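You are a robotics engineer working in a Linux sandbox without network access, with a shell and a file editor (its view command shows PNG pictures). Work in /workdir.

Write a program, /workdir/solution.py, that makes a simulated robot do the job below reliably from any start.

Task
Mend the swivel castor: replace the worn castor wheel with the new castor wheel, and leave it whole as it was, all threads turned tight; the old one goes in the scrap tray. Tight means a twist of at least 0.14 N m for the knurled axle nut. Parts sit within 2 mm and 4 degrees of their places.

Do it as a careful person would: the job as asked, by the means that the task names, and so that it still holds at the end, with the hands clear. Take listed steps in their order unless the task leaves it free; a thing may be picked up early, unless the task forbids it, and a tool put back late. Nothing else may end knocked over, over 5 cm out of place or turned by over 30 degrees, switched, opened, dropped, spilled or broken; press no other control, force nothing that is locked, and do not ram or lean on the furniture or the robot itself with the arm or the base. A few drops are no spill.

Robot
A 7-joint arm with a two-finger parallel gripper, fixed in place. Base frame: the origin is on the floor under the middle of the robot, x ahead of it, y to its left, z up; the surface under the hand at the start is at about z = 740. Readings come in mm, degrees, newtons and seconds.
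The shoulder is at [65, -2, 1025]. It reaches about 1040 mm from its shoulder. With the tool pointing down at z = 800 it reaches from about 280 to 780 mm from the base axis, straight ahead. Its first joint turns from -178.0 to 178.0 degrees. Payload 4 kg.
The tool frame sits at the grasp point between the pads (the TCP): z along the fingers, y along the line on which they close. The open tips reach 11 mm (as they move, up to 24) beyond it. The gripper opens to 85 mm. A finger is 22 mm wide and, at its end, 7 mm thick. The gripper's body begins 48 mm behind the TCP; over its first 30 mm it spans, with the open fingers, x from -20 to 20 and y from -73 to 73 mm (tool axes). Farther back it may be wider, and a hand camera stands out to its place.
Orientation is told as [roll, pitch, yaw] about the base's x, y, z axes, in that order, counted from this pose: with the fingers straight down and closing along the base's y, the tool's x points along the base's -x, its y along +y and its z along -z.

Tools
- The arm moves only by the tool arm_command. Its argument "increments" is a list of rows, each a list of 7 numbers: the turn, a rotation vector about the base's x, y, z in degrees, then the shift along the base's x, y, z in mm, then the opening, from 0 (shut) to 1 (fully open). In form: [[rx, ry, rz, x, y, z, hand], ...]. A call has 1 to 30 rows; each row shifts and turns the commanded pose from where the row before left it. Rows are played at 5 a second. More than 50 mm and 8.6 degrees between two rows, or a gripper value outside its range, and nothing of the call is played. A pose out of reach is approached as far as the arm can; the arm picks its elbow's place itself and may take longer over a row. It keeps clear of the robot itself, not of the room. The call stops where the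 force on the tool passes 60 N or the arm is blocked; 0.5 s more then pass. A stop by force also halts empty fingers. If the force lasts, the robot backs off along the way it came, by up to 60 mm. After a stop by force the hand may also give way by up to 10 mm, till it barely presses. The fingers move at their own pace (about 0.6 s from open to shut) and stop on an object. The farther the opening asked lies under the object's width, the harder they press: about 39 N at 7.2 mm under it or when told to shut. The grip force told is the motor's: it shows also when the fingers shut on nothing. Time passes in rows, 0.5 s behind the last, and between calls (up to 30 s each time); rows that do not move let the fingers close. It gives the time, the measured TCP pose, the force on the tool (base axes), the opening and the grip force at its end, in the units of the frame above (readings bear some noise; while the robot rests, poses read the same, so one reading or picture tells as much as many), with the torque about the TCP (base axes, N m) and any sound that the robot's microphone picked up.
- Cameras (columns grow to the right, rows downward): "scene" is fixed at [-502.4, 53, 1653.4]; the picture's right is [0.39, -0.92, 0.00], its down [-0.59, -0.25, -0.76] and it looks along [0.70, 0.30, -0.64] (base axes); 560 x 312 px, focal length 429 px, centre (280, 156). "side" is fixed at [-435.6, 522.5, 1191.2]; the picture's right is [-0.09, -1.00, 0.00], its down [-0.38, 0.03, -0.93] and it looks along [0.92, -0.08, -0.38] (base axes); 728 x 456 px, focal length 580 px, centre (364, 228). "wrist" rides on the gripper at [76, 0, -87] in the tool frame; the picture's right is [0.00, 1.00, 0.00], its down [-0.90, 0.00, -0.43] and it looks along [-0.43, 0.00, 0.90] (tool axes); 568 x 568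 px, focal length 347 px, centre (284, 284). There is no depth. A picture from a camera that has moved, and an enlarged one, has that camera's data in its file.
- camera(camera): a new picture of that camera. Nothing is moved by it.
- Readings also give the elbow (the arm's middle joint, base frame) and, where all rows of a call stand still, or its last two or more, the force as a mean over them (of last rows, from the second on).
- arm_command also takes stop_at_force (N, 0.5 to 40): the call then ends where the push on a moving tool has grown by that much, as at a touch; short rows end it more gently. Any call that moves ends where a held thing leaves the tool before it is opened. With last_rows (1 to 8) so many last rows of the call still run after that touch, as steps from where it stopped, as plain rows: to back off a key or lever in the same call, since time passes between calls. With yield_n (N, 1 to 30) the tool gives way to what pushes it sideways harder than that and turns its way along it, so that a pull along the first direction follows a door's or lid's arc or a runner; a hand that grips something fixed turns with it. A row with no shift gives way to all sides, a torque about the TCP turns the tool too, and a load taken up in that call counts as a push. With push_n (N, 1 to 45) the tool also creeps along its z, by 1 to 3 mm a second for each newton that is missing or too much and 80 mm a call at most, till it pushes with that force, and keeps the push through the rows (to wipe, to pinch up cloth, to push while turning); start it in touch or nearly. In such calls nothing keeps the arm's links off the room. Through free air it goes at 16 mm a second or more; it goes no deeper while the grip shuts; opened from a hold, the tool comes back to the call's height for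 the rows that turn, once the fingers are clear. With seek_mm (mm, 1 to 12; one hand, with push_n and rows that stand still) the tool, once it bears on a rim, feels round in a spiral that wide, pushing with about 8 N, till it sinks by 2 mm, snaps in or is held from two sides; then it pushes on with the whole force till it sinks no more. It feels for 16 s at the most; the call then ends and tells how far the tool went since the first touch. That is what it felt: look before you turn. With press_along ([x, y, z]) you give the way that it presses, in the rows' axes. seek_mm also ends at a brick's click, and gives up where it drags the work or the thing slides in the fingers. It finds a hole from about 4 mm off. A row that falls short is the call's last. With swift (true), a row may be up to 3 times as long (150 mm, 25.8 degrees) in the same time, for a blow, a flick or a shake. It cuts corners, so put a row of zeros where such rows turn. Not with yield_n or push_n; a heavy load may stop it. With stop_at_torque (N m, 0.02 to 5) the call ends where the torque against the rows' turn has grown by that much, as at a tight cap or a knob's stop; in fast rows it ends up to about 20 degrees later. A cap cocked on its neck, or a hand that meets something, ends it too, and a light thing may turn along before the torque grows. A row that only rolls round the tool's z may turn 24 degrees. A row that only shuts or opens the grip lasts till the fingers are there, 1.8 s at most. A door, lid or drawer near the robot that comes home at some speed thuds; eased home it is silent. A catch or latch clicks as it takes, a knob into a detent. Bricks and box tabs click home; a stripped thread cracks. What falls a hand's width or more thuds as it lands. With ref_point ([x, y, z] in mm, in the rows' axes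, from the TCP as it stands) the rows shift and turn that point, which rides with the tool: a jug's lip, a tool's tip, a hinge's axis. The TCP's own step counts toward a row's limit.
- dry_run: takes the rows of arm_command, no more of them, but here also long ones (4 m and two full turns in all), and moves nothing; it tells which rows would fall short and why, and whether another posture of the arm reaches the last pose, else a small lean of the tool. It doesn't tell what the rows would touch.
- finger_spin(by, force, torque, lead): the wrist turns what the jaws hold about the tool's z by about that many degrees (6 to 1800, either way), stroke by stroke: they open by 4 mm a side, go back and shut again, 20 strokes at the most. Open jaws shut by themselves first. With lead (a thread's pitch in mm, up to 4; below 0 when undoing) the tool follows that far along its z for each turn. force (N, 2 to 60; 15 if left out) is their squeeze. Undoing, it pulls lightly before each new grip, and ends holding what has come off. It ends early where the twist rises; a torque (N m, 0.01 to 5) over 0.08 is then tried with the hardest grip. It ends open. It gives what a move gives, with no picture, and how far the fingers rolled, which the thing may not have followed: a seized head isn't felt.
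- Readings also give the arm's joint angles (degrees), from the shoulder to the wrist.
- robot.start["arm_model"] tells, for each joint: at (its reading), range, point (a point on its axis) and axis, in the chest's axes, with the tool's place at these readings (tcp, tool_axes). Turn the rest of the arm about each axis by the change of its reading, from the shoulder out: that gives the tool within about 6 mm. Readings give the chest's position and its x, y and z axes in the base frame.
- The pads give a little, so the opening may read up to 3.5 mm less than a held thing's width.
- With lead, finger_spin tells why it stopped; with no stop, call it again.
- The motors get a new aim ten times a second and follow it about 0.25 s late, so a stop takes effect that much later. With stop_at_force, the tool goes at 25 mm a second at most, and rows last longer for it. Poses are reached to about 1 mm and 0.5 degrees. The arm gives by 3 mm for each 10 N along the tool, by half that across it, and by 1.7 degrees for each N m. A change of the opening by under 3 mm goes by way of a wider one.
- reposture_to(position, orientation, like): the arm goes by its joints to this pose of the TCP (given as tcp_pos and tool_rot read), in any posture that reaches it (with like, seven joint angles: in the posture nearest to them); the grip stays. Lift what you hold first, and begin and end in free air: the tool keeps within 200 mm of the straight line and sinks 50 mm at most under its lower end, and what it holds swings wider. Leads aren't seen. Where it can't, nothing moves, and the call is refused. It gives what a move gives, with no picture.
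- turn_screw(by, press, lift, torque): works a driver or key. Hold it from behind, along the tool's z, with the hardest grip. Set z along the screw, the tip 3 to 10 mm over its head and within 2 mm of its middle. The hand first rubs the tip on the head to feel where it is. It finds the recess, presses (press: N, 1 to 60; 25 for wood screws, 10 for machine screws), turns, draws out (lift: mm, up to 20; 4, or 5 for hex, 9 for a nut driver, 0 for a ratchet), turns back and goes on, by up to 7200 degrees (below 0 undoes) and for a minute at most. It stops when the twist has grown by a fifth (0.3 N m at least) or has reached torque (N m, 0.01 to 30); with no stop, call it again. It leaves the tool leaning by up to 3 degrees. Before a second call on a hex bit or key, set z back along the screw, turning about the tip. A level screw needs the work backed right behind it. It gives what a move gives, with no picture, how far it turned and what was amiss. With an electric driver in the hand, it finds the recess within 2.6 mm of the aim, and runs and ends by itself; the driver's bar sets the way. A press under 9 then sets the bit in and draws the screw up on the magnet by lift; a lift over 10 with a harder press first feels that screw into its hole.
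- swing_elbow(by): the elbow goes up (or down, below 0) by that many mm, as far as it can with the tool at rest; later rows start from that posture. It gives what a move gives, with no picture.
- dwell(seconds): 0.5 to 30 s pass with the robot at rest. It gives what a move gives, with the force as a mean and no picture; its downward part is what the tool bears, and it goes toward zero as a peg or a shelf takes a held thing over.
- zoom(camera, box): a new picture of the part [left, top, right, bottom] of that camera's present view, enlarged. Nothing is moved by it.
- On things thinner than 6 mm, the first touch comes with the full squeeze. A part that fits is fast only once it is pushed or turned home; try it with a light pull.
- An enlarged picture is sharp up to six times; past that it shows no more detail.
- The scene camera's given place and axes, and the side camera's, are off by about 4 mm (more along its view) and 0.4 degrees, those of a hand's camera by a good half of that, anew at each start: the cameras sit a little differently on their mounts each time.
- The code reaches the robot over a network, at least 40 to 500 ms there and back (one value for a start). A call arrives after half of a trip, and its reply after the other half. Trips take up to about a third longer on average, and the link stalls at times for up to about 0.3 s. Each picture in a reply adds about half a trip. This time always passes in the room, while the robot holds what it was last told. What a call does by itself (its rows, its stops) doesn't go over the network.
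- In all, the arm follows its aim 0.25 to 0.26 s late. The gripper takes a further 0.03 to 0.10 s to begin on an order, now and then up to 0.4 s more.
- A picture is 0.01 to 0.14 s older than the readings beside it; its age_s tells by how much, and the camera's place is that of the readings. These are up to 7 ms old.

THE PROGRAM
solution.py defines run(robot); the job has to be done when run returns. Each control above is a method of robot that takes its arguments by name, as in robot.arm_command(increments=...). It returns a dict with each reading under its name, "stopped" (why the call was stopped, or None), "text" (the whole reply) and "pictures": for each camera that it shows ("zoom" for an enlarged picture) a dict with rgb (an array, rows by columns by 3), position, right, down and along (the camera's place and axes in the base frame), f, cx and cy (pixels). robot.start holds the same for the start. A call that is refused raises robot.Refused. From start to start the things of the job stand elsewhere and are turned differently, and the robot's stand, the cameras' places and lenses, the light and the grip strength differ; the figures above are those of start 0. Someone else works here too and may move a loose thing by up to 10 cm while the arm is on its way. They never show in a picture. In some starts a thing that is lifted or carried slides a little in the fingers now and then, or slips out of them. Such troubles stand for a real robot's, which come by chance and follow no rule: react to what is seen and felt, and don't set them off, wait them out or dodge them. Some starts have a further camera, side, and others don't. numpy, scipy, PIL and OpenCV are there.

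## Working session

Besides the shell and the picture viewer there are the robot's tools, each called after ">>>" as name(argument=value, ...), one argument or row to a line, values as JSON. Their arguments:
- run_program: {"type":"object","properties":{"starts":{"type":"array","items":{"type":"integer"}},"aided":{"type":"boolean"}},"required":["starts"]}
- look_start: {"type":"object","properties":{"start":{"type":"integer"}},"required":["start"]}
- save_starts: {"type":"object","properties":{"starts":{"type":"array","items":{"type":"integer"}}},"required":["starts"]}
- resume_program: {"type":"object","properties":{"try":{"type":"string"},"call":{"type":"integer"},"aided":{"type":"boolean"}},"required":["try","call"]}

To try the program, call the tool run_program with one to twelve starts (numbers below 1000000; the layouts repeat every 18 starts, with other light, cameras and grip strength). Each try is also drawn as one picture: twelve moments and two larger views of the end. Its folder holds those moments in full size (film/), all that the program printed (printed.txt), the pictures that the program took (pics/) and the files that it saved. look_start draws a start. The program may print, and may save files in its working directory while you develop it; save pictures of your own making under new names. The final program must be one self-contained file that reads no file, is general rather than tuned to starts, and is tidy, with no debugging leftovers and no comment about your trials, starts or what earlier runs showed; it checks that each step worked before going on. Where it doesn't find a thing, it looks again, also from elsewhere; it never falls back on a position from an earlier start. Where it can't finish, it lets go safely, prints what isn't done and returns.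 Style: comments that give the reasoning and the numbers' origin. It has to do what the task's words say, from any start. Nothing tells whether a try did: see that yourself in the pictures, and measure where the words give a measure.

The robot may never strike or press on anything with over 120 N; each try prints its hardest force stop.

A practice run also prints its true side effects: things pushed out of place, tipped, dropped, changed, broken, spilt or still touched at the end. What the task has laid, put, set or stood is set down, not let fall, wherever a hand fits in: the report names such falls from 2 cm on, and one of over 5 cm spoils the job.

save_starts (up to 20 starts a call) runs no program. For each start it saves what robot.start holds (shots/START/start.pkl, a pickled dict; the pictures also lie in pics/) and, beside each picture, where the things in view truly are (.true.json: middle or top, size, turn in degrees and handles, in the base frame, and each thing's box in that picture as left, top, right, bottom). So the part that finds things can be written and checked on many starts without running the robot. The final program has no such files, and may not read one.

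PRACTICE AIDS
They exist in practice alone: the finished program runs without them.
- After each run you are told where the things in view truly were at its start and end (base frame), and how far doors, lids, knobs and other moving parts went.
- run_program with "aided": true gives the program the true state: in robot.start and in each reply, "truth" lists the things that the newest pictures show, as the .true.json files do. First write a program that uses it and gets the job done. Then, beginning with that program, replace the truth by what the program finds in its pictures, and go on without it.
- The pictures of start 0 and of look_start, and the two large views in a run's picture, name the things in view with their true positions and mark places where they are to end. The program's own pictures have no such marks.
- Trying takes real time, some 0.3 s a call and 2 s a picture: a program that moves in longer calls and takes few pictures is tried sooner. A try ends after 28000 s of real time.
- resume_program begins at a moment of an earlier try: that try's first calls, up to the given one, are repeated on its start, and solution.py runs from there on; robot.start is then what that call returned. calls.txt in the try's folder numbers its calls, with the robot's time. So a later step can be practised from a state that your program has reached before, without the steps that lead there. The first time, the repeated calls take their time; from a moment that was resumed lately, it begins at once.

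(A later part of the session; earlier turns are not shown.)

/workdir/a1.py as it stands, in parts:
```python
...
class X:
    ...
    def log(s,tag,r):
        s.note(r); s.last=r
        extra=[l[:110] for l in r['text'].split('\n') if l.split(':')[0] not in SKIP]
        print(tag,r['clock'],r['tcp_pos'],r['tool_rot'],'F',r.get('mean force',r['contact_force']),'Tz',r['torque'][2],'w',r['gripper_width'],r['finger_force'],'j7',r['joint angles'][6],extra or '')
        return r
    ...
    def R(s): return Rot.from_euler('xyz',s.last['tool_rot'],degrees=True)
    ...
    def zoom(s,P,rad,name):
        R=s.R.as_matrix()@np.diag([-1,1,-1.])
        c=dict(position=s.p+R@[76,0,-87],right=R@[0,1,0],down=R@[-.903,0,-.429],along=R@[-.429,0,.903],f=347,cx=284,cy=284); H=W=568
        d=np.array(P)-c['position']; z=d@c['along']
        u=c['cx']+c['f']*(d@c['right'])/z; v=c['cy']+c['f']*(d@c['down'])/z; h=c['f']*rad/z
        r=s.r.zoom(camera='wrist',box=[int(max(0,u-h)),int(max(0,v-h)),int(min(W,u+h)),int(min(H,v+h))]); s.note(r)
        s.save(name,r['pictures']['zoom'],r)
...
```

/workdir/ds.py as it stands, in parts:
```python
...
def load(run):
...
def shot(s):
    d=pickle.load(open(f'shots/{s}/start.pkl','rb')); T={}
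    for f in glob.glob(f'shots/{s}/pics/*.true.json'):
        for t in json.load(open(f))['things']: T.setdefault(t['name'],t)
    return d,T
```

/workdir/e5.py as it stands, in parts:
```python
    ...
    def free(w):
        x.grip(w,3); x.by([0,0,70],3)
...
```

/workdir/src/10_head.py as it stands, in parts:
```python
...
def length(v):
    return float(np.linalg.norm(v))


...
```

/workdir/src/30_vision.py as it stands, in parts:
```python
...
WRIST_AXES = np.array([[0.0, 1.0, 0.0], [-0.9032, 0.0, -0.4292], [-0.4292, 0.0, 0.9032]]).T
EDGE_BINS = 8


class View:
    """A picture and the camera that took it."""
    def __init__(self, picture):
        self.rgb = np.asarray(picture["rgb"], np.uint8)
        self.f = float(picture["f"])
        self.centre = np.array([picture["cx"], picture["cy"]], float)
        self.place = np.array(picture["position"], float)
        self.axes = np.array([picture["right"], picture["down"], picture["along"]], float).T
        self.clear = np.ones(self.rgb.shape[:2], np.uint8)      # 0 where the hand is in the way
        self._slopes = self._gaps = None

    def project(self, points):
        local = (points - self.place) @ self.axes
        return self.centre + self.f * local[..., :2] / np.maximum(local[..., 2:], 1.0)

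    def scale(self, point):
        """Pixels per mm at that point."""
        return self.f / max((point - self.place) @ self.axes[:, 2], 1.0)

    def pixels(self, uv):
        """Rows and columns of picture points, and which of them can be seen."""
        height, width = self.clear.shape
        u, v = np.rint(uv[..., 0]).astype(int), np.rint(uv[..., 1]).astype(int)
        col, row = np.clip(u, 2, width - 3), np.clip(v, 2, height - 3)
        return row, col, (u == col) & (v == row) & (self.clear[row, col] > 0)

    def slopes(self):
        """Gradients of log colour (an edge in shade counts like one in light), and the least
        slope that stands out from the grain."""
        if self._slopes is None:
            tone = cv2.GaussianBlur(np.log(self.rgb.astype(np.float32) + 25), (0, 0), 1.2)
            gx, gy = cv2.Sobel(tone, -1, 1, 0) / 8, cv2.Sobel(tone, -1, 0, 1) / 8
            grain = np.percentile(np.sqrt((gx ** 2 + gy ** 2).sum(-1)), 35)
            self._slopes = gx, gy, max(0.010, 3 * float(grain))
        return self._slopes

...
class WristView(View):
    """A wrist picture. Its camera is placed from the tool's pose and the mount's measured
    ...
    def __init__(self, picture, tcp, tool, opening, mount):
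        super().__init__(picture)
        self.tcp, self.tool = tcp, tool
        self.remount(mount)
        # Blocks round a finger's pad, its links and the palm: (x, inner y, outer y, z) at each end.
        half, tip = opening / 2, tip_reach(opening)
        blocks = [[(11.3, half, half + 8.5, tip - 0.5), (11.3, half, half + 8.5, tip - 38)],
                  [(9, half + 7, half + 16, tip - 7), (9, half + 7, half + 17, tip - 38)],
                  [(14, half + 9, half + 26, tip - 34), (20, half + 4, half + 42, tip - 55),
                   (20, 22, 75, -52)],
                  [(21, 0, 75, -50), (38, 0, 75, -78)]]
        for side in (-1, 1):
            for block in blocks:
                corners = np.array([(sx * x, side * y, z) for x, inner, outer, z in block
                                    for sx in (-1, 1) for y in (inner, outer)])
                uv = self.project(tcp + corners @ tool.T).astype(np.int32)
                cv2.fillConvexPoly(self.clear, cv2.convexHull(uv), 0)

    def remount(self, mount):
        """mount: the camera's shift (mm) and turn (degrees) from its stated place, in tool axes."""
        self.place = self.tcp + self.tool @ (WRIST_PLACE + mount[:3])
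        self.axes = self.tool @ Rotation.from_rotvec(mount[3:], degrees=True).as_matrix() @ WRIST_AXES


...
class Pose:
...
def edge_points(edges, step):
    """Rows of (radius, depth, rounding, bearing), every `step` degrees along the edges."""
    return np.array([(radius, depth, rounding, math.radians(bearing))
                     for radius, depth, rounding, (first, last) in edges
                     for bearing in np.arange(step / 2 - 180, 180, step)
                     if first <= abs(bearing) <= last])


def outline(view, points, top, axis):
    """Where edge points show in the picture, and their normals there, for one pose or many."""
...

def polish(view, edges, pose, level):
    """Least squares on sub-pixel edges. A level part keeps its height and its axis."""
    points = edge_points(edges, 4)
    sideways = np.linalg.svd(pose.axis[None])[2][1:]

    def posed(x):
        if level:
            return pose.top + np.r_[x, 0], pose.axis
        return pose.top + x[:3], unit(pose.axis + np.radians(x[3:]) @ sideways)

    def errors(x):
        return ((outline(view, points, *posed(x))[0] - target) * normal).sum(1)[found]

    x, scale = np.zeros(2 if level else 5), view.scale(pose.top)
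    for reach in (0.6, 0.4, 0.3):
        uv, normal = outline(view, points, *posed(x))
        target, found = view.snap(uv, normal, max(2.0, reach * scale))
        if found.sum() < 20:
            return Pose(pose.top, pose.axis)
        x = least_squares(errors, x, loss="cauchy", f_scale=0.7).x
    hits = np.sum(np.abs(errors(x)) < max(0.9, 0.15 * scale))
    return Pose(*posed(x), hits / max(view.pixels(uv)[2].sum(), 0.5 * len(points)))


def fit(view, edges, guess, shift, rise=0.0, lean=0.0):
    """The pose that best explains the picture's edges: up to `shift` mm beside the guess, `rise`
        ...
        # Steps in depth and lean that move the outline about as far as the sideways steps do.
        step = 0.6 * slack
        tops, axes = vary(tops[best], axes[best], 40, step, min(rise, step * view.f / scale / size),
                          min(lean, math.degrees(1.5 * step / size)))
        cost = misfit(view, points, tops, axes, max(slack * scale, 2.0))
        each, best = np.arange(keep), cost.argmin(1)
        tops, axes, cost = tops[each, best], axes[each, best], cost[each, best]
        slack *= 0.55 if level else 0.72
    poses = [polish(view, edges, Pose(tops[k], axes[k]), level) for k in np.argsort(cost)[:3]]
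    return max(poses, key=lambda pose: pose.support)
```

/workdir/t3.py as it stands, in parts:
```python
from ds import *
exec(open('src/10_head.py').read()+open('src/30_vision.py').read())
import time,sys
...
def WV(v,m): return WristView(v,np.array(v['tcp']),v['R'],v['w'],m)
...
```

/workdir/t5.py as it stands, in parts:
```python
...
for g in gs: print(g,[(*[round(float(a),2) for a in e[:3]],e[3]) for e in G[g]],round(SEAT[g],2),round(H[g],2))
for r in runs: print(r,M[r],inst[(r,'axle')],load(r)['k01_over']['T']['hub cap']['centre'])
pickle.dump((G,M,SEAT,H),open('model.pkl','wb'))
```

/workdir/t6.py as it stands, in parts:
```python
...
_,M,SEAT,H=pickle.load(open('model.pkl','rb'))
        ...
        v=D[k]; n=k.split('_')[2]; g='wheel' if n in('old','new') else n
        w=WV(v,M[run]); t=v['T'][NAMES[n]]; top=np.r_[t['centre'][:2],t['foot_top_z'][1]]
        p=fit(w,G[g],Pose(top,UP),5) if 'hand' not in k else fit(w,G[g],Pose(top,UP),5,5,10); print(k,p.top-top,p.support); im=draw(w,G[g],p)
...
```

View /tmp/a.png

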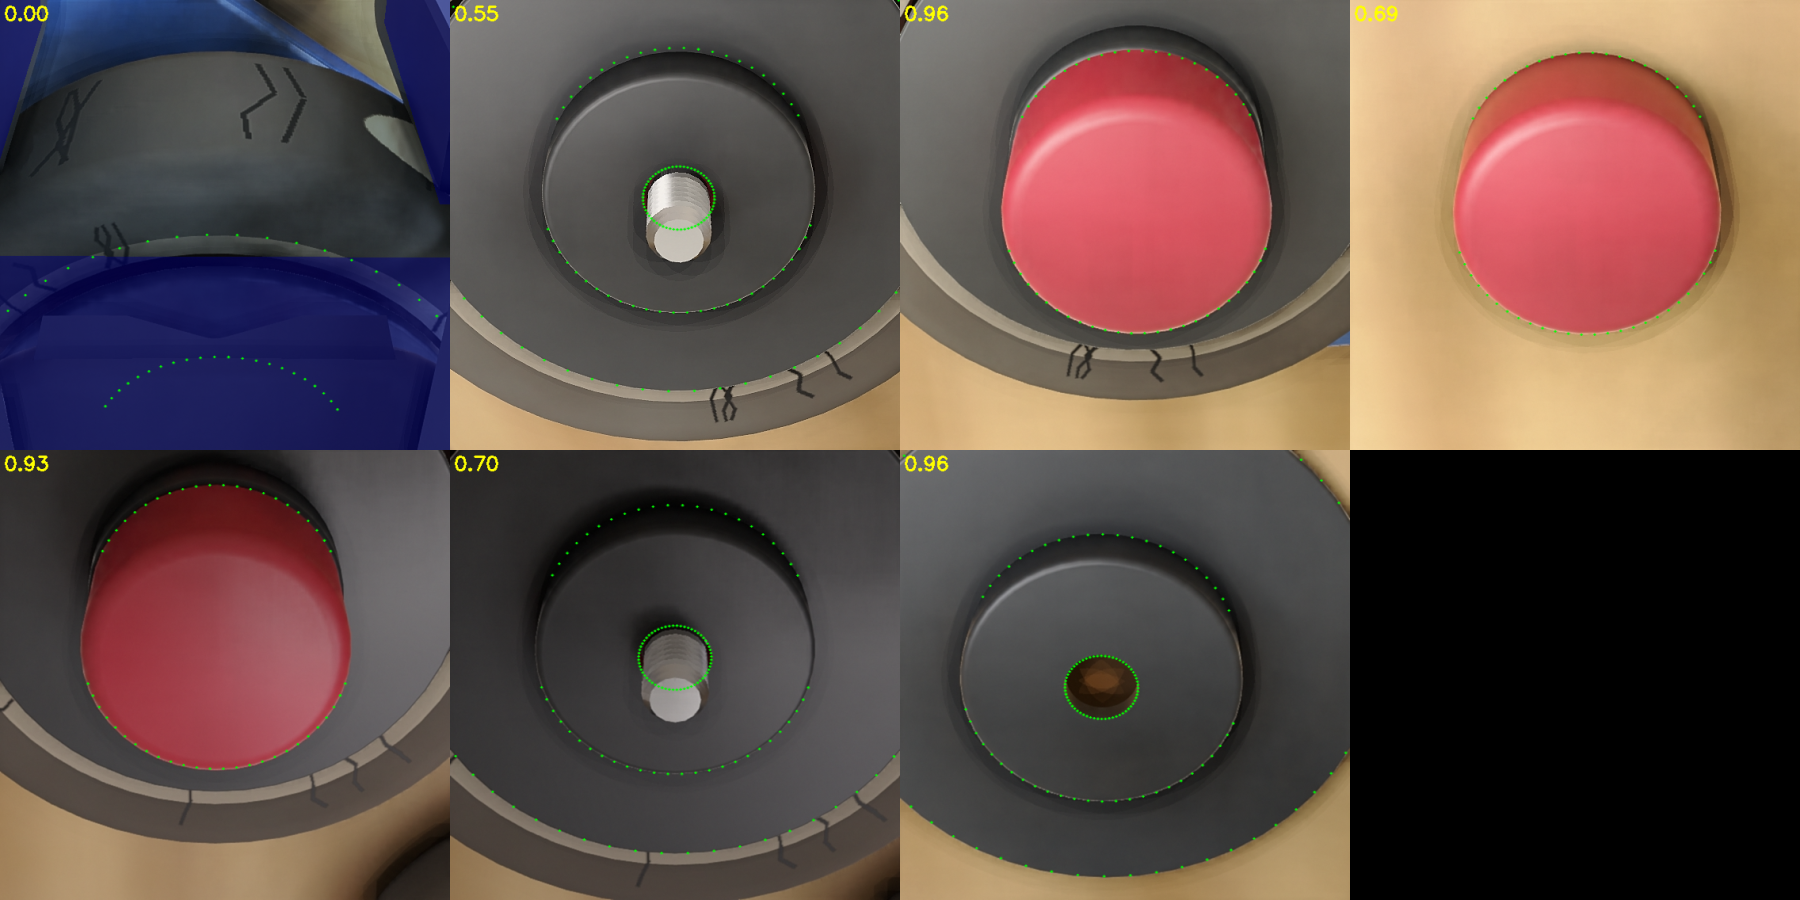

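```bash
cd /workdir && cat > t9.py <<'E'
from t6 import *
for run in M:
    s=int(run.split('start')[1]); d,T=shot(s); c=d['pictures']['wrist']
    R0=Rotation.from_euler('xyz',d['tool_rot'],degrees=True).as_matrix()@np.diag([-1,1,-1.])
    Ax=np.array([c['right'],c['down'],c['along']]).T
    D=load(run); m=json.load(open(run+'/meta.json')); o=[];a=[]; prev=''
    for k,v in D.items():
        if 'hand' in k and 'hand' not in prev:
            A2=np.array([m[k]['right'],m[k]['down'],m[k]['along']]).T; R=A2@WRIST_AXES.T
            o.append(m[k]['position']-R@WRIST_PLACE-v['tcp']); a.append(Rotation.from_matrix(v['R'].T@R).as_rotvec(degrees=True))
        prev=k
    print(s,c['position']-Ax@WRIST_AXES.T@WRIST_PLACE-d['tcp_pos'],Rotation.from_matrix(R0.T@Ax@WRIST_AXES.T).as_rotvec(degrees=True),'|',np.median(o,0),np.std(o,0),np.mean(a,0),np.std(a,0),v['rot'])
for s in list(range(18))+list(range(1000,1018)):
    d,T=shot(s); c=np.array(T['hub cap']['centre']) if 'hub cap' in T else None
    print(s,s%18,d['tcp_pos'],d['tool_rot'],d['joint angles'][6],c,None if c is None else round(length((c-d['tcp_pos'])[:2])),T.get('new castor wheel',{}).get('centre'),T.get('castor scrap',{}).get('top'),list(d['pictures']))
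E
python t9.py
```

```text
14 [-0.98 -1.01  0.1 ] [ 0.09 -0.15  0.01] | [-0.59 -0.8   0.13] [0.08 0.08 0.17] [ 0.06 -0.06 -0.02] [0.04 0.05 0.03] [-2.6, 5.0, 39.1]
2 [-0.28  1.15  0.1 ] [ 0.03 -0.05  0.01] | [-0.28  1.01  0.14] [0.12 0.1  0.14] [ 0.01 -0.11  0.05] [0.03 0.03 0.03] [0.1, 0.2, -90.1]
0 [ 0.3   1.69 -0.3 ] [-0.06 -0.   -0.08] | [0.14 1.37 0.02] [0.06 0.13 0.15] [-0.05 -0.01 -0.08] [0.05 0.07 0.02] [-0.2, 0.0, -26.6]
1 [ 0.55  1.46 -0.14] [ 0.05  0.03 -0.1 ] | [ 0.55  0.95 -0.  ] [0.1  0.08 0.16] [ 0.07 -0.11 -0.07] [0.02 0.05 0.03] [-0.3, 0.1, -94.4]
14 [-0.98 -1.01  0.1 ] [ 0.09 -0.15  0.01] | [-0.69 -1.04 -0.21] [0.11 0.07 0.16] [ 0.07 -0.   -0.03] [0.02 0.06 0.03] [-0.1, 0.4, 84.8]
5 [ 1.03 -0.85 -0.18] [ 0.08 -0.09 -0.05] | [ 1.02 -0.93 -0.11] [0.16 0.13 0.19] [ 0.03  0.01 -0.03] [0.03 0.04 0.03] [-0.1, 0.0, 90.2]
7 [-0.72 -0.17  0.16] [-0.   -0.12 -0.01] | [-0.91 -0.21 -0.  ] [0.06 0.13 0.11] [-0.06 -0.08  0.03] [0.03 0.03 0.03] [0.0, 0.1, -89.9]
8 [0.9  0.12 0.1 ] [-0.03 -0.   -0.06] | [1.05 0.21 0.08] [0.08 0.24 0.14] [-0.02 -0.04 -0.05] [0.04 0.03 0.03] [0.1, 0.0, -35.7]
0 0 [205.6, 408.8, 1047.3] [0.0, 0.0, 0.0] 109.5 [300. 480. 817.] 118 [143.0, 557.0, 754.0] [507.0, 436.0, 744.0] ['scene', 'wrist', 'side']
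1 1 [406.1, 215.3, 1109.8] [0.0, 0.0, 0.0] 142.9 [680. -50. 817.] 381 [690.0, 96.0, 754.0] [723.0, -283.0, 744.0] ['scene', 'wrist', 'side']
2 2 [446.8, 109.9, 1119.2] [0.0, -0.1, 0.0] 145.1 [530.   0. 817.] 138 [412.0, -46.0, 754.0] [570.0, -200.0, 744.0] ['scene', 'wrist', 'side']
3 3 [454.4, 68.9, 1070.2] [0.0, 0.0, 0.0] 148.8 [730.   0. 817.] 284 [665.0, 132.0, 754.0] [749.0, -172.0, 744.0] ['scene', 'wrist', 'side']
4 4 [436.7, 143.8, 1059.9] [0.0, 0.0, 0.0] 138.3 [580.  50. 817.] 171 [476.0, 232.0, 754.0] [561.0, -136.0, 744.0] ['scene', 'wrist', 'side']
5 5 [487.1, -241.2, 1069.0] [0.0, 0.0, 0.0] -138.0 [580.   0. 817.] 258 [501.0, 125.0, 754.0] [678.0, -230.0, 744.0] ['scene', 'wrist', 'side']
6 6 [451.3, 97.0, 1095.1] [0.0, 0.0, 0.0] 136.5 [630. -50. 817.] 231 [534.0, 93.0, 754.0] [600.0, -264.0, 744.0] ['scene', 'wrist', 'side']
7 7 [363.0, 252.6, 1057.7] [0.0, 0.0, 0.0] 137.3 [580.   0. 817.] 333 [438.0, -3.0, 754.0] [645.0, -256.0, 744.0] ['scene', 'wrist', 'side']
8 8 [37.2, 458.2, 1038.3] [0.0, 0.0, 0.0] 86.8 [410. 481. 817.] 373 [309.0, 571.0, 754.0] [615.0, 339.0, 744.0] ['scene', 'wrist', 'side']
9 9 [411.8, -204.7, 1114.6] [0.0, 0.0, 0.0] -143.2 [580.  50. 817.] 305 [567.0, 202.0, 754.0] [638.0, -133.0, 744.0] ['scene', 'wrist', 'side']
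10 10 [421.7, 183.2, 1070.0] [0.0, 0.0, 0.0] 144.4 [410. 481. 817.] 298 [226.0, 527.0, 754.0] [615.0, 363.0, 744.0] ['scene', 'wrist', 'side']
11 11 [482.1, 251.2, 1038.4] [0.0, 0.0, 0.0] 141.7 [630.   0. 817.] 292 [619.0, 137.0, 754.0] [659.0, -221.0, 744.0] ['scene', 'wrist', 'side']
12 12 [525.7, 79.7, 1016.5] [0.0, -0.1, 0.0] 147.6 [680. -50. 817.] 202 [642.0, 100.0, 754.0] [649.0, -251.0, 744.0] ['scene', 'wrist', 'side']
13 13 [263.3, 268.8, 1109.7] [0.0, 0.0, 0.0] 127.4 [630.  50. 817.] 427 [612.0, 202.0, 754.0] [728.0, -164.0, 744.0] ['scene', 'wrist', 'side']
14 14 [499.2, -48.1, 1073.8] [0.0, 0.0, 0.1] -163.5 [630. -50. 817.] 131 [643.0, 105.0, 754.0] [682.0, -250.0, 744.0] ['scene', 'wrist', 'side']
15 15 [527.1, -121.2, 1010.3] [0.0, 0.0, 0.1] -147.5 [630.  50. 817.] 200 [589.0, 210.0, 754.0] [692.0, -189.0, 744.0] ['scene', 'wrist', 'side']
16 16 [404.6, 266.9, 1089.6] [0.0, 0.0, 0.0] 139.9 [580.  50. 817.] 279 [551.0, 188.0, 754.0] [609.0, -152.0, 744.0] ['scene', 'wrist', 'side']
17 17 [458.3, -292.5, 1062.9] [0.0, -0.1, 0.1] -133.3 [630. -50. 817.] 297 [520.0, 66.0, 754.0] [610.0, -261.0, 744.0] ['scene', 'wrist', 'side']
1000 10 [474.0, 140.2, 983.2] [0.0, 0.0, 0.0] 141.2 [410. 481. 817.] 347 [226.0, 527.0, 754.0] [615.0, 363.0, 744.0] ['scene', 'wrist', 'side']
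1001 11 [433.6, 153.1, 1094.6] [0.0, 0.0, 0.0] 137.0 [630.   0. 817.] 249 [619.0, 137.0, 754.0] [659.0, -221.0, 744.0] ['scene', 'wrist', 'side']
1002 12 [507.0, 49.2, 1028.7] [0.0, 0.0, 0.0] 145.4 [680. -50. 817.] 199 [642.0, 100.0, 754.0] [649.0, -251.0, 744.0] ['scene', 'wrist', 'side']
1003 13 [372.9, 289.7, 1098.7] [0.0, 0.0, 0.0] 137.8 [630.  50. 817.] 352 [612.0, 202.0, 754.0] [727.0, -164.0, 744.0] ['scene', 'wrist', 'side']
1004 14 [537.9, 78.6, 1017.6] [0.0, 0.0, 0.0] 147.4 [630. -50. 817.] 158 [643.0, 105.0, 754.0] [682.0, -250.0, 744.0] ['scene', 'wrist', 'side']
1005 15 [306.5, -218.2, 1045.0] [0.0, 0.0, 0.0] -137.9 [630.  50. 817.] 420 [589.0, 210.0, 754.0] [692.0, -189.0, 744.0] ['scene', 'wrist', 'side']
1006 16 [512.7, -180.3, 1025.2] [0.0, -0.1, 0.0] -142.3 [580.  50. 817.] 240 [551.0, 188.0, 754.0] [609.0, -152.0, 744.0] ['scene', 'wrist', 'side']
1007 17 [449.1, 99.3, 1119.2] [0.0, -0.1, 0.0] 145.5 [630. -50. 817.] 235 [520.0, 66.0, 754.0] [610.0, -261.0, 744.0] ['scene', 'wrist', 'side']
1008 0 [8.1, 376.3, 1105.4] [0.0, 0.0, -0.1] 82.1 [300. 480. 817.] 310 [143.0, 557.0, 754.0] [507.0, 436.0, 744.0] ['scene', 'wrist', 'side']
1009 1 [459.4, 18.0, 1036.5] [0.0, 0.0, 0.0] 154.4 [680. -50. 817.] 231 [690.0, 96.0, 754.0] [723.0, -283.0, 744.0] ['scene', 'wrist', 'side']
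1010 2 [441.3, 317.1, 1050.9] [0.0, 0.0, 0.0] 139.9 [530.   0. 817.] 329 [412.0, -46.0, 754.0] [570.0, -200.0, 744.0] ['scene', 'wrist', 'side']
1011 3 [463.3, -66.9, 1089.9] [0.0, 0.0, 0.0] -162.5 [730.   0. 817.] 275 [665.0, 132.0, 754.0] [749.0, -172.0, 744.0] ['scene', 'wrist', 'side']
1012 4 [303.7, 300.5, 1068.4] [0.0, 0.0, 0.0] 128.2 [580.  50. 817.] 373 [476.0, 231.0, 754.0] [561.0, -136.0, 744.0] ['scene', 'wrist', 'side']
1013 5 [439.0, -136.7, 1045.3] [0.0, 0.0, 0.0] -151.5 [580.   0. 817.] 196 [501.0, 125.0, 754.0] [678.0, -229.0, 744.0] ['scene', 'wrist', 'side']
1014 6 [479.2, 256.4, 1063.7] [0.0, 0.0, 0.0] 140.5 [630. -50. 817.] 341 [534.0, 93.0, 754.0] [600.0, -264.0, 744.0] ['scene', 'wrist', 'side']
1015 7 [464.5, 282.1, 1009.9] [0.0, 0.0, 0.0] 143.1 [580.   0. 817.] 305 [438.0, -3.0, 754.0] [645.0, -256.0, 744.0] ['scene', 'wrist', 'side']
1016 8 [97.8, 363.1, 1088.2] [0.0, 0.0, 0.0] 96.1 [410. 481. 817.] 334 [309.0, 571.0, 754.0] [615.0, 339.0, 744.0] ['scene', 'wrist', 'side']
1017 9 [300.8, -225.7, 1100.7] [0.0, 0.0, 0.0] -136.4 [580.  50. 817.] 392 [567.0, 202.0, 754.0] [638.0, -133.0, 744.0] ['scene', 'wrist', 'side']
```

```bash
cd /workdir && cat > t10.py <<'E'
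from t6 import *
from collections import defaultdict
def tint(rgb):
    x=np.log(cv2.GaussianBlur(rgb.astype(np.float32),(0,0),.8)+8); return np.dstack([x[...,0]-x[...,1],x[...,1]-x[...,2],x[...,1]])
RING=dict(cap=[(8,0)],nut=[(8,0)],bearing=[(9.5,0)],guard=[(11,0),(28,8)],old=[(14,0),(28,11),(44,0)],new=[(14,0),(28,11),(44,0)])
S=defaultdict(list)
for run in M:
    D=load(run); t=tint(D['k01_over']['rgb']).reshape(-1,3); m=(t[:,1]>.15)&(t[:,1]<.7)&(abs(t[:,0]-.2)<.25)&(t[:,2]>4); wood=np.median(t[m],0); cast=wood-[.2,.45,0]; print(run,wood,np.percentile(t[m]-cast,[2,98],axis=0).ravel())
    for k,v in D.items():
        p=k.split('_')
        if len(p)!=3: continue
        n=p[2]; t=v['T'].get(NAMES[n])
        if not t or t['tilt']>2: continue
        top=np.r_[t['centre'][:2],t['foot_top_z'][1]]; w=WV(v,M[run]); T=tint(w.rgb)
        for r,d in RING[n]:
            row,col,ok=w.pixels(outline(w,edge_points([(r,d,0,A)],10),top,UP)[0])
            if ok.sum()>15: S[n,r].append(np.median(T[row,col][ok],0)-cast)
for k,a in sorted(S.items()): a=np.array(a); print(k,len(a),*np.percentile(a,[0,5,50,95,100],axis=0).T)
E
python t10.py
```

```text
runs/010_start14 [0.02 0.25 4.88] [ 0.16  0.36 -0.67  0.31  0.52  0.2 ]
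runs/010_start2 [0.2  0.37 4.87] [ 0.1   0.24 -0.64  0.34  0.63  0.18]
runs/011_start0 [0.17 0.3  4.97] [ 0.17  0.33 -0.57  0.3   0.63  0.18]
runs/011_start1 [0.17 0.37 5.  ] [ 0.13  0.26 -0.58  0.31  0.59  0.19]
runs/011_start14 [0.02 0.25 4.83] [ 0.16  0.36 -0.66  0.32  0.52  0.2 ]
runs/011_start5 [0.21 0.37 4.66] [ 0.14  0.27 -0.56  0.32  0.53  0.23]
runs/011_start7 [0.18 0.38 4.79] [ 0.14  0.26 -0.54  0.31  0.54  0.22]
runs/011_start8 [0.2  0.38 4.91] [ 0.12  0.24 -0.57  0.31  0.55  0.23]
('bearing', 9.5) 53 [0.38 0.5  0.64 0.82 0.83] [0.24 0.34 0.6  0.73 0.77] [-1.   -0.96 -0.44 -0.05  0.05]
('cap', 8) 57 [0.69 0.71 0.87 1.   1.02] [-0.08 -0.08  0.    0.11  0.12] [-0.98 -0.95 -0.69 -0.3  -0.2 ]
('guard', 11) 53 [0.   0.01 0.03 0.07 0.08] [0.06 0.06 0.09 0.19 0.2 ] [-0.92 -0.87 -0.56 -0.36 -0.3 ]
('guard', 28) 45 [0.   0.01 0.03 0.06 0.06] [0.06 0.06 0.09 0.17 0.18] [-0.84 -0.79 -0.43 -0.23 -0.11]
('new', 14) 27 [0.02 0.02 0.03 0.05 0.06] [0.1  0.1  0.11 0.18 0.19] [0.11 0.15 0.39 0.55 0.57]
('new', 28) 22 [0.01 0.02 0.03 0.05 0.05] [0.09 0.1  0.11 0.16 0.17] [-0.01  0.06  0.24  0.36  0.41]
('new', 44) 6 [0.   0.01 0.01 0.04 0.05] [0.07 0.07 0.08 0.13 0.14] [-0.1  -0.08 -0.    0.06  0.06]
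('nut', 8) 82 [-0.    0.11  0.16  0.18  0.19] [0.14 0.54 0.77 0.87 0.91] [-0.07 -0.03  0.19  0.51  0.76]
('old', 14) 27 [0.07 0.08 0.11 0.15 0.16] [0.17 0.19 0.23 0.31 0.32] [-0.39 -0.33 -0.11  0.29  0.36]
('old', 28) 19 [0.09 0.1  0.12 0.16 0.16] [0.2  0.2  0.23 0.31 0.31] [-0.61 -0.48 -0.15  0.02  0.04]
('old', 44) 7 [0.08 0.08 0.1  0.14 0.14] [0.16 0.16 0.18 0.26 0.27] [-0.67 -0.67 -0.53 -0.46 -0.46]
```

```bash
cd /workdir && cat > src/00_doc.py <<'E'
"""Mends the swivel castor: the worn wheel goes to the scrap tray, the new one takes its place.

The castor lies on its side with the axle upright, so its parts form a stack: wheel, bearing,
thread guard, knurled nut, hub cap. They come off from the top, wait on bare spots of the table
and go back in reverse order.

Colour only tells where to look. Poses come from fitting the parts' circular edges to enlarged
wrist pictures, after the wrist camera has been calibrated on the cap. Every step begins by
looking for its part and ends with a check, so a step that goes wrong (a part was moved, slid or
fell) is simply begun again.

Units are mm, degrees, N and N m; positions are in the base frame.
"""
E
cat > src/10_head.py <<'E'
import math
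from dataclasses import dataclass, replace

import cv2
import numpy as np
from scipy.optimize import least_squares
from scipy.spatial.transform import Rotation

UP = np.array([0.0, 0.0, 1.0])


class Setback(Exception):
    """A step did not work out; the text says what was seen or felt."""


def unit(v):
    return v / np.maximum(np.linalg.norm(v, axis=-1, keepdims=True), 1e-9)


def length(v):
    return float(np.linalg.norm(v))


def apart(a, b):
    """The level distance between two points."""
    return length(a[:2] - b[:2])


def at_height(point, z):
    return np.array([point[0], point[1], z])


def angle(a, b):
    """Degrees between two unit vectors."""
    return math.degrees(math.atan2(length(np.cross(a, b)), a @ b))


def rotation(vector):
    return Rotation.from_rotvec(vector, degrees=True).as_matrix()


def tipping(a, b):
    """The smallest rotation that takes direction a to direction b."""
    return rotation(unit(np.cross(a, b)) * angle(a, b))


E
cat > src/20_parts.py <<'E'
# ---------------------------------------------------------------------------- the things

# Sizes are the things' own dimensions, measured in calibrated wrist pictures and by touch.
# A tint is (log red/green, log green/blue), which does not depend on brightness.
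WOOD, YELLOW = (0.18, 0.37), (0.2, 1.15)
STATED_TABLE = 740.0        # only a first guess: the height is then measured by touch
CASTOR_HEIGHT = 85.8        # from the table to the top of the cap
AXLE_TIP = 6.5              # below the top of the cap
TRAY_SIDE, TRAY_RIM, TRAY_FLOOR = 150.0, 32.0, 4.0

# An edge is (radius, depth below the part's top, radius of its rounding, visible arc). Arcs are
# bearings from the side that faces the camera: a wall's foot shows only on the near side, and a
# rounded rim makes a sharp outline only on the far side.
ALL, NEAR, FAR = (0, 180), (0, 55), (90, 180)


@dataclass(frozen=True)
class Part:
    name: str
    height: float
    radius: float
    width: float        # of the collar that is gripped
    bite: float         # how far the tips go down that collar: 1 to 2 mm short of its foot
    opening: float      # of the jaws on their way down
    seat: float         # depth of its top below the cap's top when all is assembled
    tint: tuple
    face: float         # the radius at which its top shows that tint
    edges: tuple


CAP = Part("hub cap", 17.4, 17.0, 34.0, 15.0, 50, 0.0, (0.85, -0.08), 8.0,
           ((16.9, 3.45, 2.5, FAR), (17.0, 17.45, 0, NEAR)))
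NUT = Part("axle nut", 12.0, 11.5, 22.5, 10.2, 40, 5.7, (0.14, 0.75), 8.0,
           ((10.8, 0.1, 0, (0, 110)), (10.85, 0.15, 0.5, (120, 180)), (4.9, 0, 0, ALL),
            (4.3, 0.8, 0, (60, 180)), (11.5, 11.4, 0, NEAR)))
GUARD = Part("thread guard", 10.0, 36.0, 35.0, 6.0, 50, 17.9, (0.01, 0.04), 11.0,
             ((4.5, 0.4, 0, ALL), (17.4, 1.25, 1, FAR), (17.4, 7.8, 0, NEAR),
              (35.8, 9.8, 0, NEAR), (35.6, 8.3, 0, FAR)))
BEARING = Part("bearing", 13.0, 13.0, 26.0, 7.0, 42, 20.8, (0.62, 0.52), 9.5,
               ((12.3, 0, 0, (0, 110)), (12.9, 0.75, 0, ALL), (10.9, 0, 0, ALL), (8.15, 0, 0, ALL),
                (6.4, 0.6, 0, ALL), (12.9, 7.5, 0, NEAR)))
NEW = Part("new wheel", 28.0, 50.5, 34.5, 10.2, 44, 28.7, (0.01, 0.05), 14.0,
           ((16.9, 0, 0, ALL), (11.3, 0, 0, ALL), (10.3, 1, 0, ALL), (17.4, 11, 0, NEAR),
            (36.8, 0.2, 0, ALL), (39.8, 0.2, 0, ALL), (49.7, 6.5, 6, FAR), (49.7, 21.5, 6, NEAR)))
WORN = replace(NEW, name="worn wheel", tint=(0.08, 0.14))

# The whole castor shows its cap, and the wheel's rim and tyre outside the guard.
CASTOR_EDGES = CAP.edges + tuple((radius, depth + WORN.seat, rounding, arc)
                                 for radius, depth, rounding, arc in WORN.edges if radius > GUARD.radius)


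E
cat > src/40_colour.py <<'E'
# ---------------------------------------------------------------------------- places from colour

def disc(radius):
    span = np.arange(-int(radius), int(radius) + 1)
    return (np.hypot(*np.meshgrid(span, span)) <= radius).astype(np.float32)


def sums(values, kernel):
    return cv2.filter2D(values.astype(np.float32), -1, kernel, borderType=cv2.BORDER_CONSTANT)


def plan(centre, half):
    """A level square grid of points; a picture sampled at them is a view from straight above."""
    span = np.arange(-half, half + 1, CELL)
    return centre + np.dstack([*np.meshgrid(span, span), np.zeros((len(span), len(span)))])


def peaks(score, points, spacing, least, count):
    """The points of the highest separate maxima, best first."""
    found = []
    while len(found) < count and score.max() > least:
        found.append(points[np.unravel_index(score.argmax(), score.shape)])
        score = np.where(np.linalg.norm(points - found[-1], axis=-1) < spacing, least, score)
    return found


def blobs(view, part, centre, half):
    """Places near the centre, at its height, that show a patch of the part's tint and size."""
    points = plan(centre, half)
    tints, seen = view.tints(points)
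    off = tint_error(tints, part.tint)
    mine = seen & (off < TINT_SLACK) & (off < tint_error(tints, WOOD))
    inner, outer = disc(part.radius / CELL), disc((part.radius + 12) / CELL)
    inside = sums(mine, inner)
    around = (sums(mine, outer) - inside) / (outer.sum() - inner.sum())
    return peaks(inside / inner.sum() - around, points, 1.5 * part.radius, 0.08, 4)


def find_tray(views, centre, half):
    """The middle of the square that covers most yellow and least else; hidden parts don't count."""
    points, votes = plan(centre, half), 0
    for view in views:
        tints, seen = view.tints(points)
        off = tint_error(tints, YELLOW)
        votes = votes + seen * np.where((off < 2 * TINT_SLACK) & (off < tint_error(tints, WOOD)), 1, -1)
    x, y = plan(np.zeros(3), 108)[..., :2].T           # 108 mm holds the half diagonal
    squares = [np.maximum(abs(x * math.cos(a) + y * math.sin(a)), abs(y * math.cos(a) - x * math.sin(a)))
               < TRAY_SIDE / 2 for a in np.radians(np.arange(0, 90, 5))]
    score = np.max([sums(np.sign(votes), square / square.sum()) for square in squares], axis=0)
    found = peaks(score, points, TRAY_SIDE, 0.15, 1)
    return found[0] if found else None


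def clearance(free):
    """Each plan cell's distance to the next cell that isn't free."""
    return cv2.distanceTransform(np.pad(free, 1).astype(np.uint8), cv2.DIST_L2, 5)[1:-1, 1:-1] * CELL


E
cat > src/50_arm.py <<'E'
# ---------------------------------------------------------------------------- arm and cameras

# Fitted to where rows fall short: the wrist, 308 mm behind the TCP, gets 735 mm from the shoulder.
SHOULDER, WRIST_BACK, WRIST_REACH = np.array([60.0, 0.0, 1025.0]), 308.0, 735.0
TOOL_DOWN = np.diag([-1.0, 1.0, -1.0])
FULL_OPENING = 85.0


def azimuth(point):
    return math.degrees(math.atan2(point[1] - SHOULDER[1], point[0] - SHOULDER[0]))


def pointing_down(point, last_joint):
    """The upright tool pose over that point in which the last joint has about that angle."""
    return rotation(UP * (azimuth(point) - 180 + last_joint)) @ TOOL_DOWN


def within_reach(tcp, spare):
    """The nearest place at that height that the upright tool reaches with some mm to spare."""
    limit = math.sqrt((WRIST_REACH - spare) ** 2 - (tcp[2] + WRIST_BACK - SHOULDER[2]) ** 2)
    return at_height(SHOULDER + (tcp - SHOULDER) * min(1, limit / apart(tcp, SHOULDER)), tcp[2])


class Arm:
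    """Moves to absolute poses. Rows are steps from the commanded pose, which is never told and
    differs from the measured one by up to 3 mm, so it is estimated with a small Kalman filter."""

    def __init__(self, robot):
        self.robot = robot
        self.held = None
        self.read(robot.start)
        self.reset_aim()
        self.hand = min(self.opening / FULL_OPENING, 1.0)

    def read(self, reply):
        self.reply = reply
        self.tcp = np.array(reply["tcp_pos"], float)
        self.tool = Rotation.from_euler("xyz", reply["tool_rot"], degrees=True).as_matrix() @ TOOL_DOWN
        self.opening = reply["gripper_width"]
        self.last_joint = reply["joint angles"][6]

    def reset_aim(self):
        self.aim, self.aim_tool, self.variance = self.tcp, self.tool, 25.0

    def check_hold(self):
        """The pads give by up to 3.5 mm; jaws that are further shut have lost the part."""
        if self.held and self.opening < self.held.width - 4:
            part, self.held = self.held, None
            raise Setback(f"the {part.name} has left the fingers")

    def move(self, tcp, tool=None, speed=200, force=None):
        """Goes straight to the pose. With `force` it ends at a touch, and tells if there was one."""
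        tool = self.aim_tool if tool is None else tool
        shift, turn = tcp - self.aim, Rotation.from_matrix(tool @ self.aim_tool.T).as_rotvec(degrees=True)
        if abs(turn[2]) > 30 and abs(self.last_joint + turn[2] - azimuth(tcp) + azimuth(self.tcp)) > 180:
            turn *= 1 - 360 / length(turn)          # the short way would pass the last joint's stop
        count = max(1, math.ceil(5 * length(shift) / speed), math.ceil(length(turn) / 8))
        row = [float(v) for v in (*turn / count, *shift / count, self.hand)]
        guard = {"stop_at_force": force} if force else {}
        for done in range(0, count, 30):
            self.read(self.robot.arm_command(increments=[row] * min(30, count - done), **guard))
            stop = self.reply["stopped"]
            if stop or "out of reach" in self.reply["text"]:
                self.reset_aim()
                if "left the tool" in self.reply["text"]:
                    self.rest()
                self.check_hold()
                if stop and force:
                    return True
                raise Setback(f"the arm stopped short: {stop or 'out of reach'}")
        self.aim, self.aim_tool = tcp, tool
        if length(self.reply["contact_force"]) < 6:         # a loaded arm is bent off its aim
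            # Slow moves end about 0.35 mm from their aim, quick ones about 1.2 mm.
            gain = self.variance / (self.variance + (0.12 if force else 1.5))
            self.variance = self.variance * (1 - gain) + 0.02
            self.aim = tcp + gain * (self.tcp - tcp)
            off = Rotation.from_matrix(self.tool @ tool.T).as_rotvec(degrees=True)
            self.aim_tool = rotation(gain * off) @ tool
        self.check_hold()
        return False

    def settle(self, tcp, tool=None):
        """Feels its way to a nearby pose, to within 0.3 mm: less than the parts' play on the axle."""
        for _ in range(4):
            if self.move(tcp, tool, speed=25, force=6):
                raise Setback("the hand met something")
            if apart(self.tcp, tcp) < 0.3 and abs(self.tcp[2] - tcp[2]) < 0.7:
                return

    def rise(self, z):
        if self.aim[2] < z - 3:
            self.move(within_reach(at_height(self.aim, z), 5))

    def jaws(self, opening):
        self.hand = opening / FULL_OPENING
        self.read(self.robot.arm_command(increments=[[0.0] * 6 + [self.hand]] * 3))
        if self.reply["stopped"]:
            self.reset_aim()

    def rest(self):
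        """Waits till the arm has stopped creeping, so that the readings hold for a picture."""
        for _ in range(4):
            before = self.tcp
            self.read(self.robot.dwell(seconds=0.5))
            if length(self.tcp - before) < 0.25:
                return

    def spin(self, by, **how):
        """Turns the nut; tells why that ended, if it ended early."""
        self.read(self.robot.finger_spin(by=by, **how))
        self.reset_aim()
        self.hand = min(self.opening / FULL_OPENING, 1.0)
        return self.reply["stopped"] or ""


class Eyes:
    def __init__(self, robot, arm):
        self.robot, self.arm = robot, arm
        self.mount = np.zeros(6)
        self.cast = np.zeros(2)         # of the wrist camera's colours
        self.frames = dict(robot.start["pictures"])

    def view(self, camera, picture):
        if camera != "wrist":
            return View(picture)
        view = WristView(picture, self.arm.tcp, self.arm.tool, self.arm.opening, self.mount)
        view.cast = self.cast
        return view

    def picture(self, camera="wrist"):
        self.arm.rest()
        return self.view(camera, self.robot.camera(camera=camera)["pictures"][camera])

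    def close_up(self, point, half, camera="wrist"):
        """An enlarged picture that spans `half` mm to each side of the point."""
        self.arm.rest()
        frame = self.view(camera, self.frames[camera])
        size = np.array(frame.clear.shape[::-1])
        span = size * np.clip(2 * half * frame.scale(point) / size.min(), 1 / 6, 1)     # sharp up to 6 times
        corner = np.clip(frame.project(point) - span / 2, 0, size - span)
        box = [int(round(v)) for v in (*corner, *(corner + span))]
        return self.view(camera, self.robot.zoom(camera=camera, box=box)["pictures"]["zoom"])

    def calibrate(self, views, top):
        """Finds the wrist camera's mount, and the cap's place at its known height, such that all
        views agree. Returns that place."""
        def errors(x):
            rows = [x[:3] / 2.5, x[3:6] / 0.25]         # the stated errors of the mount
            for view, pixel in zip(views, pixels):
                view.remount(x[:6])
                # A fit, and the arm's reading, are good to about 0.15 mm together.
                rows.append((view.project(at_height(x[6:], top[2])) - pixel) / view.scale(top) / 0.15)
            return np.concatenate(rows)

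        x = np.r_[self.mount, top[:2]]
        for shift in (12, 3, 1):
            pixels = [view.project(fit(view, CAP.edges, Pose(top, UP), shift).top) for view in views]
            x = least_squares(errors, x, loss="soft_l1", f_scale=2.0).x
            top, scatter = at_height(x[6:], top[2]), np.percentile(np.abs(errors(x)[6:]), 80)
        if scatter > 3:
            raise Setback("the views of the cap don't agree")
        self.mount = x[:6]
        return top


E
python - <<'E'
s=open('src/30_vision.py').read()
s=s.replace('''EDGE_BINS = 8

''','''EDGE_BINS = 8           # edge directions that are told apart
CELL = 2.0              # mm per cell of a plan
TINT_SLACK = 0.15       # what light and camera leave of an error in a tint


def tip_reach(opening):
    """How far the finger tips reach beyond the TCP. They ride on parallel links; links
    of 57.5 mm give the stated 11 mm when open and 24 mm when shut."""
    return math.sqrt(57.5 ** 2 - (opening / 2 - 5.5) ** 2) - 33.0


def tint_error(tints, tint):
    """How far tints are from the given one, which glare may pale and shade may deepen by 30 %."""
    tint = np.array(tint)
    depth = np.clip(tints @ tint / (tint @ tint), 0.7, 1.3)
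    return np.linalg.norm(tints - depth[..., None] * tint, axis=-1)

''')
s=s.replace('''        self._slopes = self._gaps = None
''','''        self.cast = np.zeros(2)
        self._slopes = self._gaps = None
''')
s=s.replace('''    def slopes(self):''','''    def hide(self, points):
        """Marks the convex body with these corners as being in the way."""
        cv2.fillConvexPoly(self.clear, cv2.convexHull(self.project(points).astype(np.int32)), 0)

    def tints(self, points):
        """The tints that show at these points, and which of the points can be seen."""
        row, col, seen = self.pixels(self.project(points))
        tone = np.log(cv2.GaussianBlur(self.rgb.astype(np.float32), (0, 0), 0.8)[row, col] + 8)
        return tone[..., :2] - tone[..., 1:] - self.cast, seen

    def slopes(self):''')
s=s.replace('''                uv = self.project(tcp + corners @ tool.T).astype(np.int32)
                cv2.fillConvexPoly(self.clear, cv2.convexHull(uv), 0)
''','''                self.hide(tcp + corners @ tool.T)
''')
s=s.replace("Rotation.from_rotvec(mount[3:], degrees=True).as_matrix()","rotation(mount[3:])")
a=s.index("def polish("); b=s.index("    def errors(x):")
s=s[:a]+'''def polish(view, edges, pose, freedoms):
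    """Least squares on sub-pixel edges. Of x, y, z and two tilts, the first `freedoms` may change."""
    points = edge_points(edges, 4)
    sideways = np.linalg.svd(pose.axis[None])[2][1:]

    def posed(x):
        x = np.pad(x, (0, 5 - freedoms))
        return pose.top + x[:3], unit(pose.axis + np.radians(x[3:]) @ sideways)

'''+s[b:]
s=s.replace("np.zeros(2 if level else 5)","np.zeros(freedoms)")
s=s.replace("    poses = [polish(view, edges, Pose(tops[k], axes[k]), level)","    freedoms = 5 if lean else 3 if rise else 2\n    poses = [polish(view, edges, Pose(tops[k], axes[k]), freedoms)")
open('src/30_vision.py','w').write(s)
E
cat > t11.py <<'E'
from ds import *
exec(''.join(open(f).read() for f in sorted(glob.glob('src/[0-5]*.py'))))
import time
for s in list(range(18))+list(range(1000,1018)):
    d,T=shot(s); c=np.array(T['hub cap']['centre']); out=''
    for cam,p in d['pictures'].items():
        t=time.time(); b=blobs(View(p),CAP,np.array([300,0,820.]),750); out+=f' {cam} {[round(apart(x,c)) for x in b]}'
    print(s,out,round(time.time()-t,1))
E
python t11.py
```

```text
0  scene [3, 230, 286, 27] wrist [4, 224, 265] side [28, 3, 234, 260] 0.2
1  scene [6, 253, 24] wrist [245, 320, 588, 612] side [33, 8, 646, 570] 0.2
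2  scene [6, 221, 285, 233] wrist [209, 4, 282, 432] side [22, 526, 22, 225] 0.2
3  scene [13, 244, 219, 15] wrist [6, 213, 208, 20] side [35, 10, 722, 244] 0.2
4  scene [239, 8, 18, 183] wrist [4, 237, 315, 183] side [38, 16, 237, 10] 0.2
5  scene [275, 15, 281, 148] wrist [0, 221, 26] side [3, 122, 266, 713] 0.2
6  scene [240, 10, 310, 229] wrist [222, 316, 6, 447] side [2, 57, 413, 225] 0.2
7  scene [3, 228, 271, 283] wrist [10, 218, 466, 568] side [33, 6, 222, 200] 0.2
8  scene [208, 5, 223, 260] wrist [1, 482, 463, 26] side [18, 15, 208, 196] 0.2
9  scene [6, 249, 206, 298] wrist [2, 220, 235, 27] side [42, 724, 4, 688] 0.2
10  scene [213, 16, 305, 222] wrist [274, 261] side [48, 12, 228, 577] 0.2
11  scene [3, 216, 255, 193] wrist [4, 209, 462, 442] side [6, 35, 209, 193] 0.2
12  scene [21, 233, 307, 611] wrist [240, 243, 216, 13] side [27, 7, 249, 240] 0.2
13  scene [8, 256, 291, 226] wrist [575, 481, 600, 244] side [30, 14, 571, 589] 0.2
14  scene [249, 8, 219, 292] wrist [206, 217, 234, 307] side [41, 6, 546, 551] 0.2
15  scene [9, 240, 268, 152] wrist [4, 147, 24] side [7, 560, 25, 597] 0.2
16  scene [10, 251, 167, 232] wrist [6, 250, 316, 541] side [38, 3, 559, 548] 0.2
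17  scene [14, 224, 268, 162] wrist [2, 192, 24] side [18, 13, 592, 710] 0.2
1000  scene [8, 237, 252, 328] wrist [271] side [42, 1, 230, 581] 0.2
1001  scene [6, 220, 275, 198] wrist [203, 294, 6, 450] side [9, 218, 23, 701] 0.2
1002  scene [6, 245, 304, 220] wrist [2, 218, 196, 243] side [18, 33, 247, 231] 0.2
1003  scene [7, 257, 206, 302] wrist [258, 342, 521, 587] side [20, 62, 241, 223] 0.2
1004  scene [8, 219, 248, 272] wrist [4, 232, 304, 230] side [4, 238, 227, 26] 0.2
1005  scene [231, 16, 254, 141] wrist [138] side [20, 12, 238, 277] 0.2
1006  scene [262, 9, 305, 193] wrist [6, 20] side [44, 18, 597, 573] 0.2
1007  scene [4, 236, 266, 180] wrist [4, 222, 291, 451] side [11, 30, 235, 226] 0.2
1008  scene [18, 8, 230, 279] wrist [3, 454, 473, 466] side [13, 584, 37, 230] 0.2
1009  scene [261, 7, 292, 214] wrist [13, 339, 254, 230] side [8, 251, 328, 168] 0.2
1010  scene [218, 14, 15, 299] wrist [583, 464, 582, 455] side [38, 571, 2, 562] 0.2
1011  scene [239, 7, 300, 227] wrist [4, 229, 214, 241] side [33, 20, 571, 557] 0.2
1012  scene [243, 4, 280, 196] wrist [224, 577, 580, 474] side [51, 13, 606, 588] 0.2
1013  scene [270, 4, 281, 156] wrist [11, 141] side [20, 15, 275, 278] 0.2
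1014  scene [15, 496, 240, 16] wrist [6, 587, 593, 455] side [33, 16, 232, 413] 0.2
1015  scene [224, 13, 320, 248] wrist [457, 441, 432, 447] side [23, 19, 732, 709] 0.2
1016  scene [215, 14, 300, 13] wrist [6, 202, 21, 222] side [68, 18, 595, 620] 0.2
1017  scene [246, 4, 296, 208] wrist [211, 239, 19] side [31, 4, 240, 229] 0.2
```

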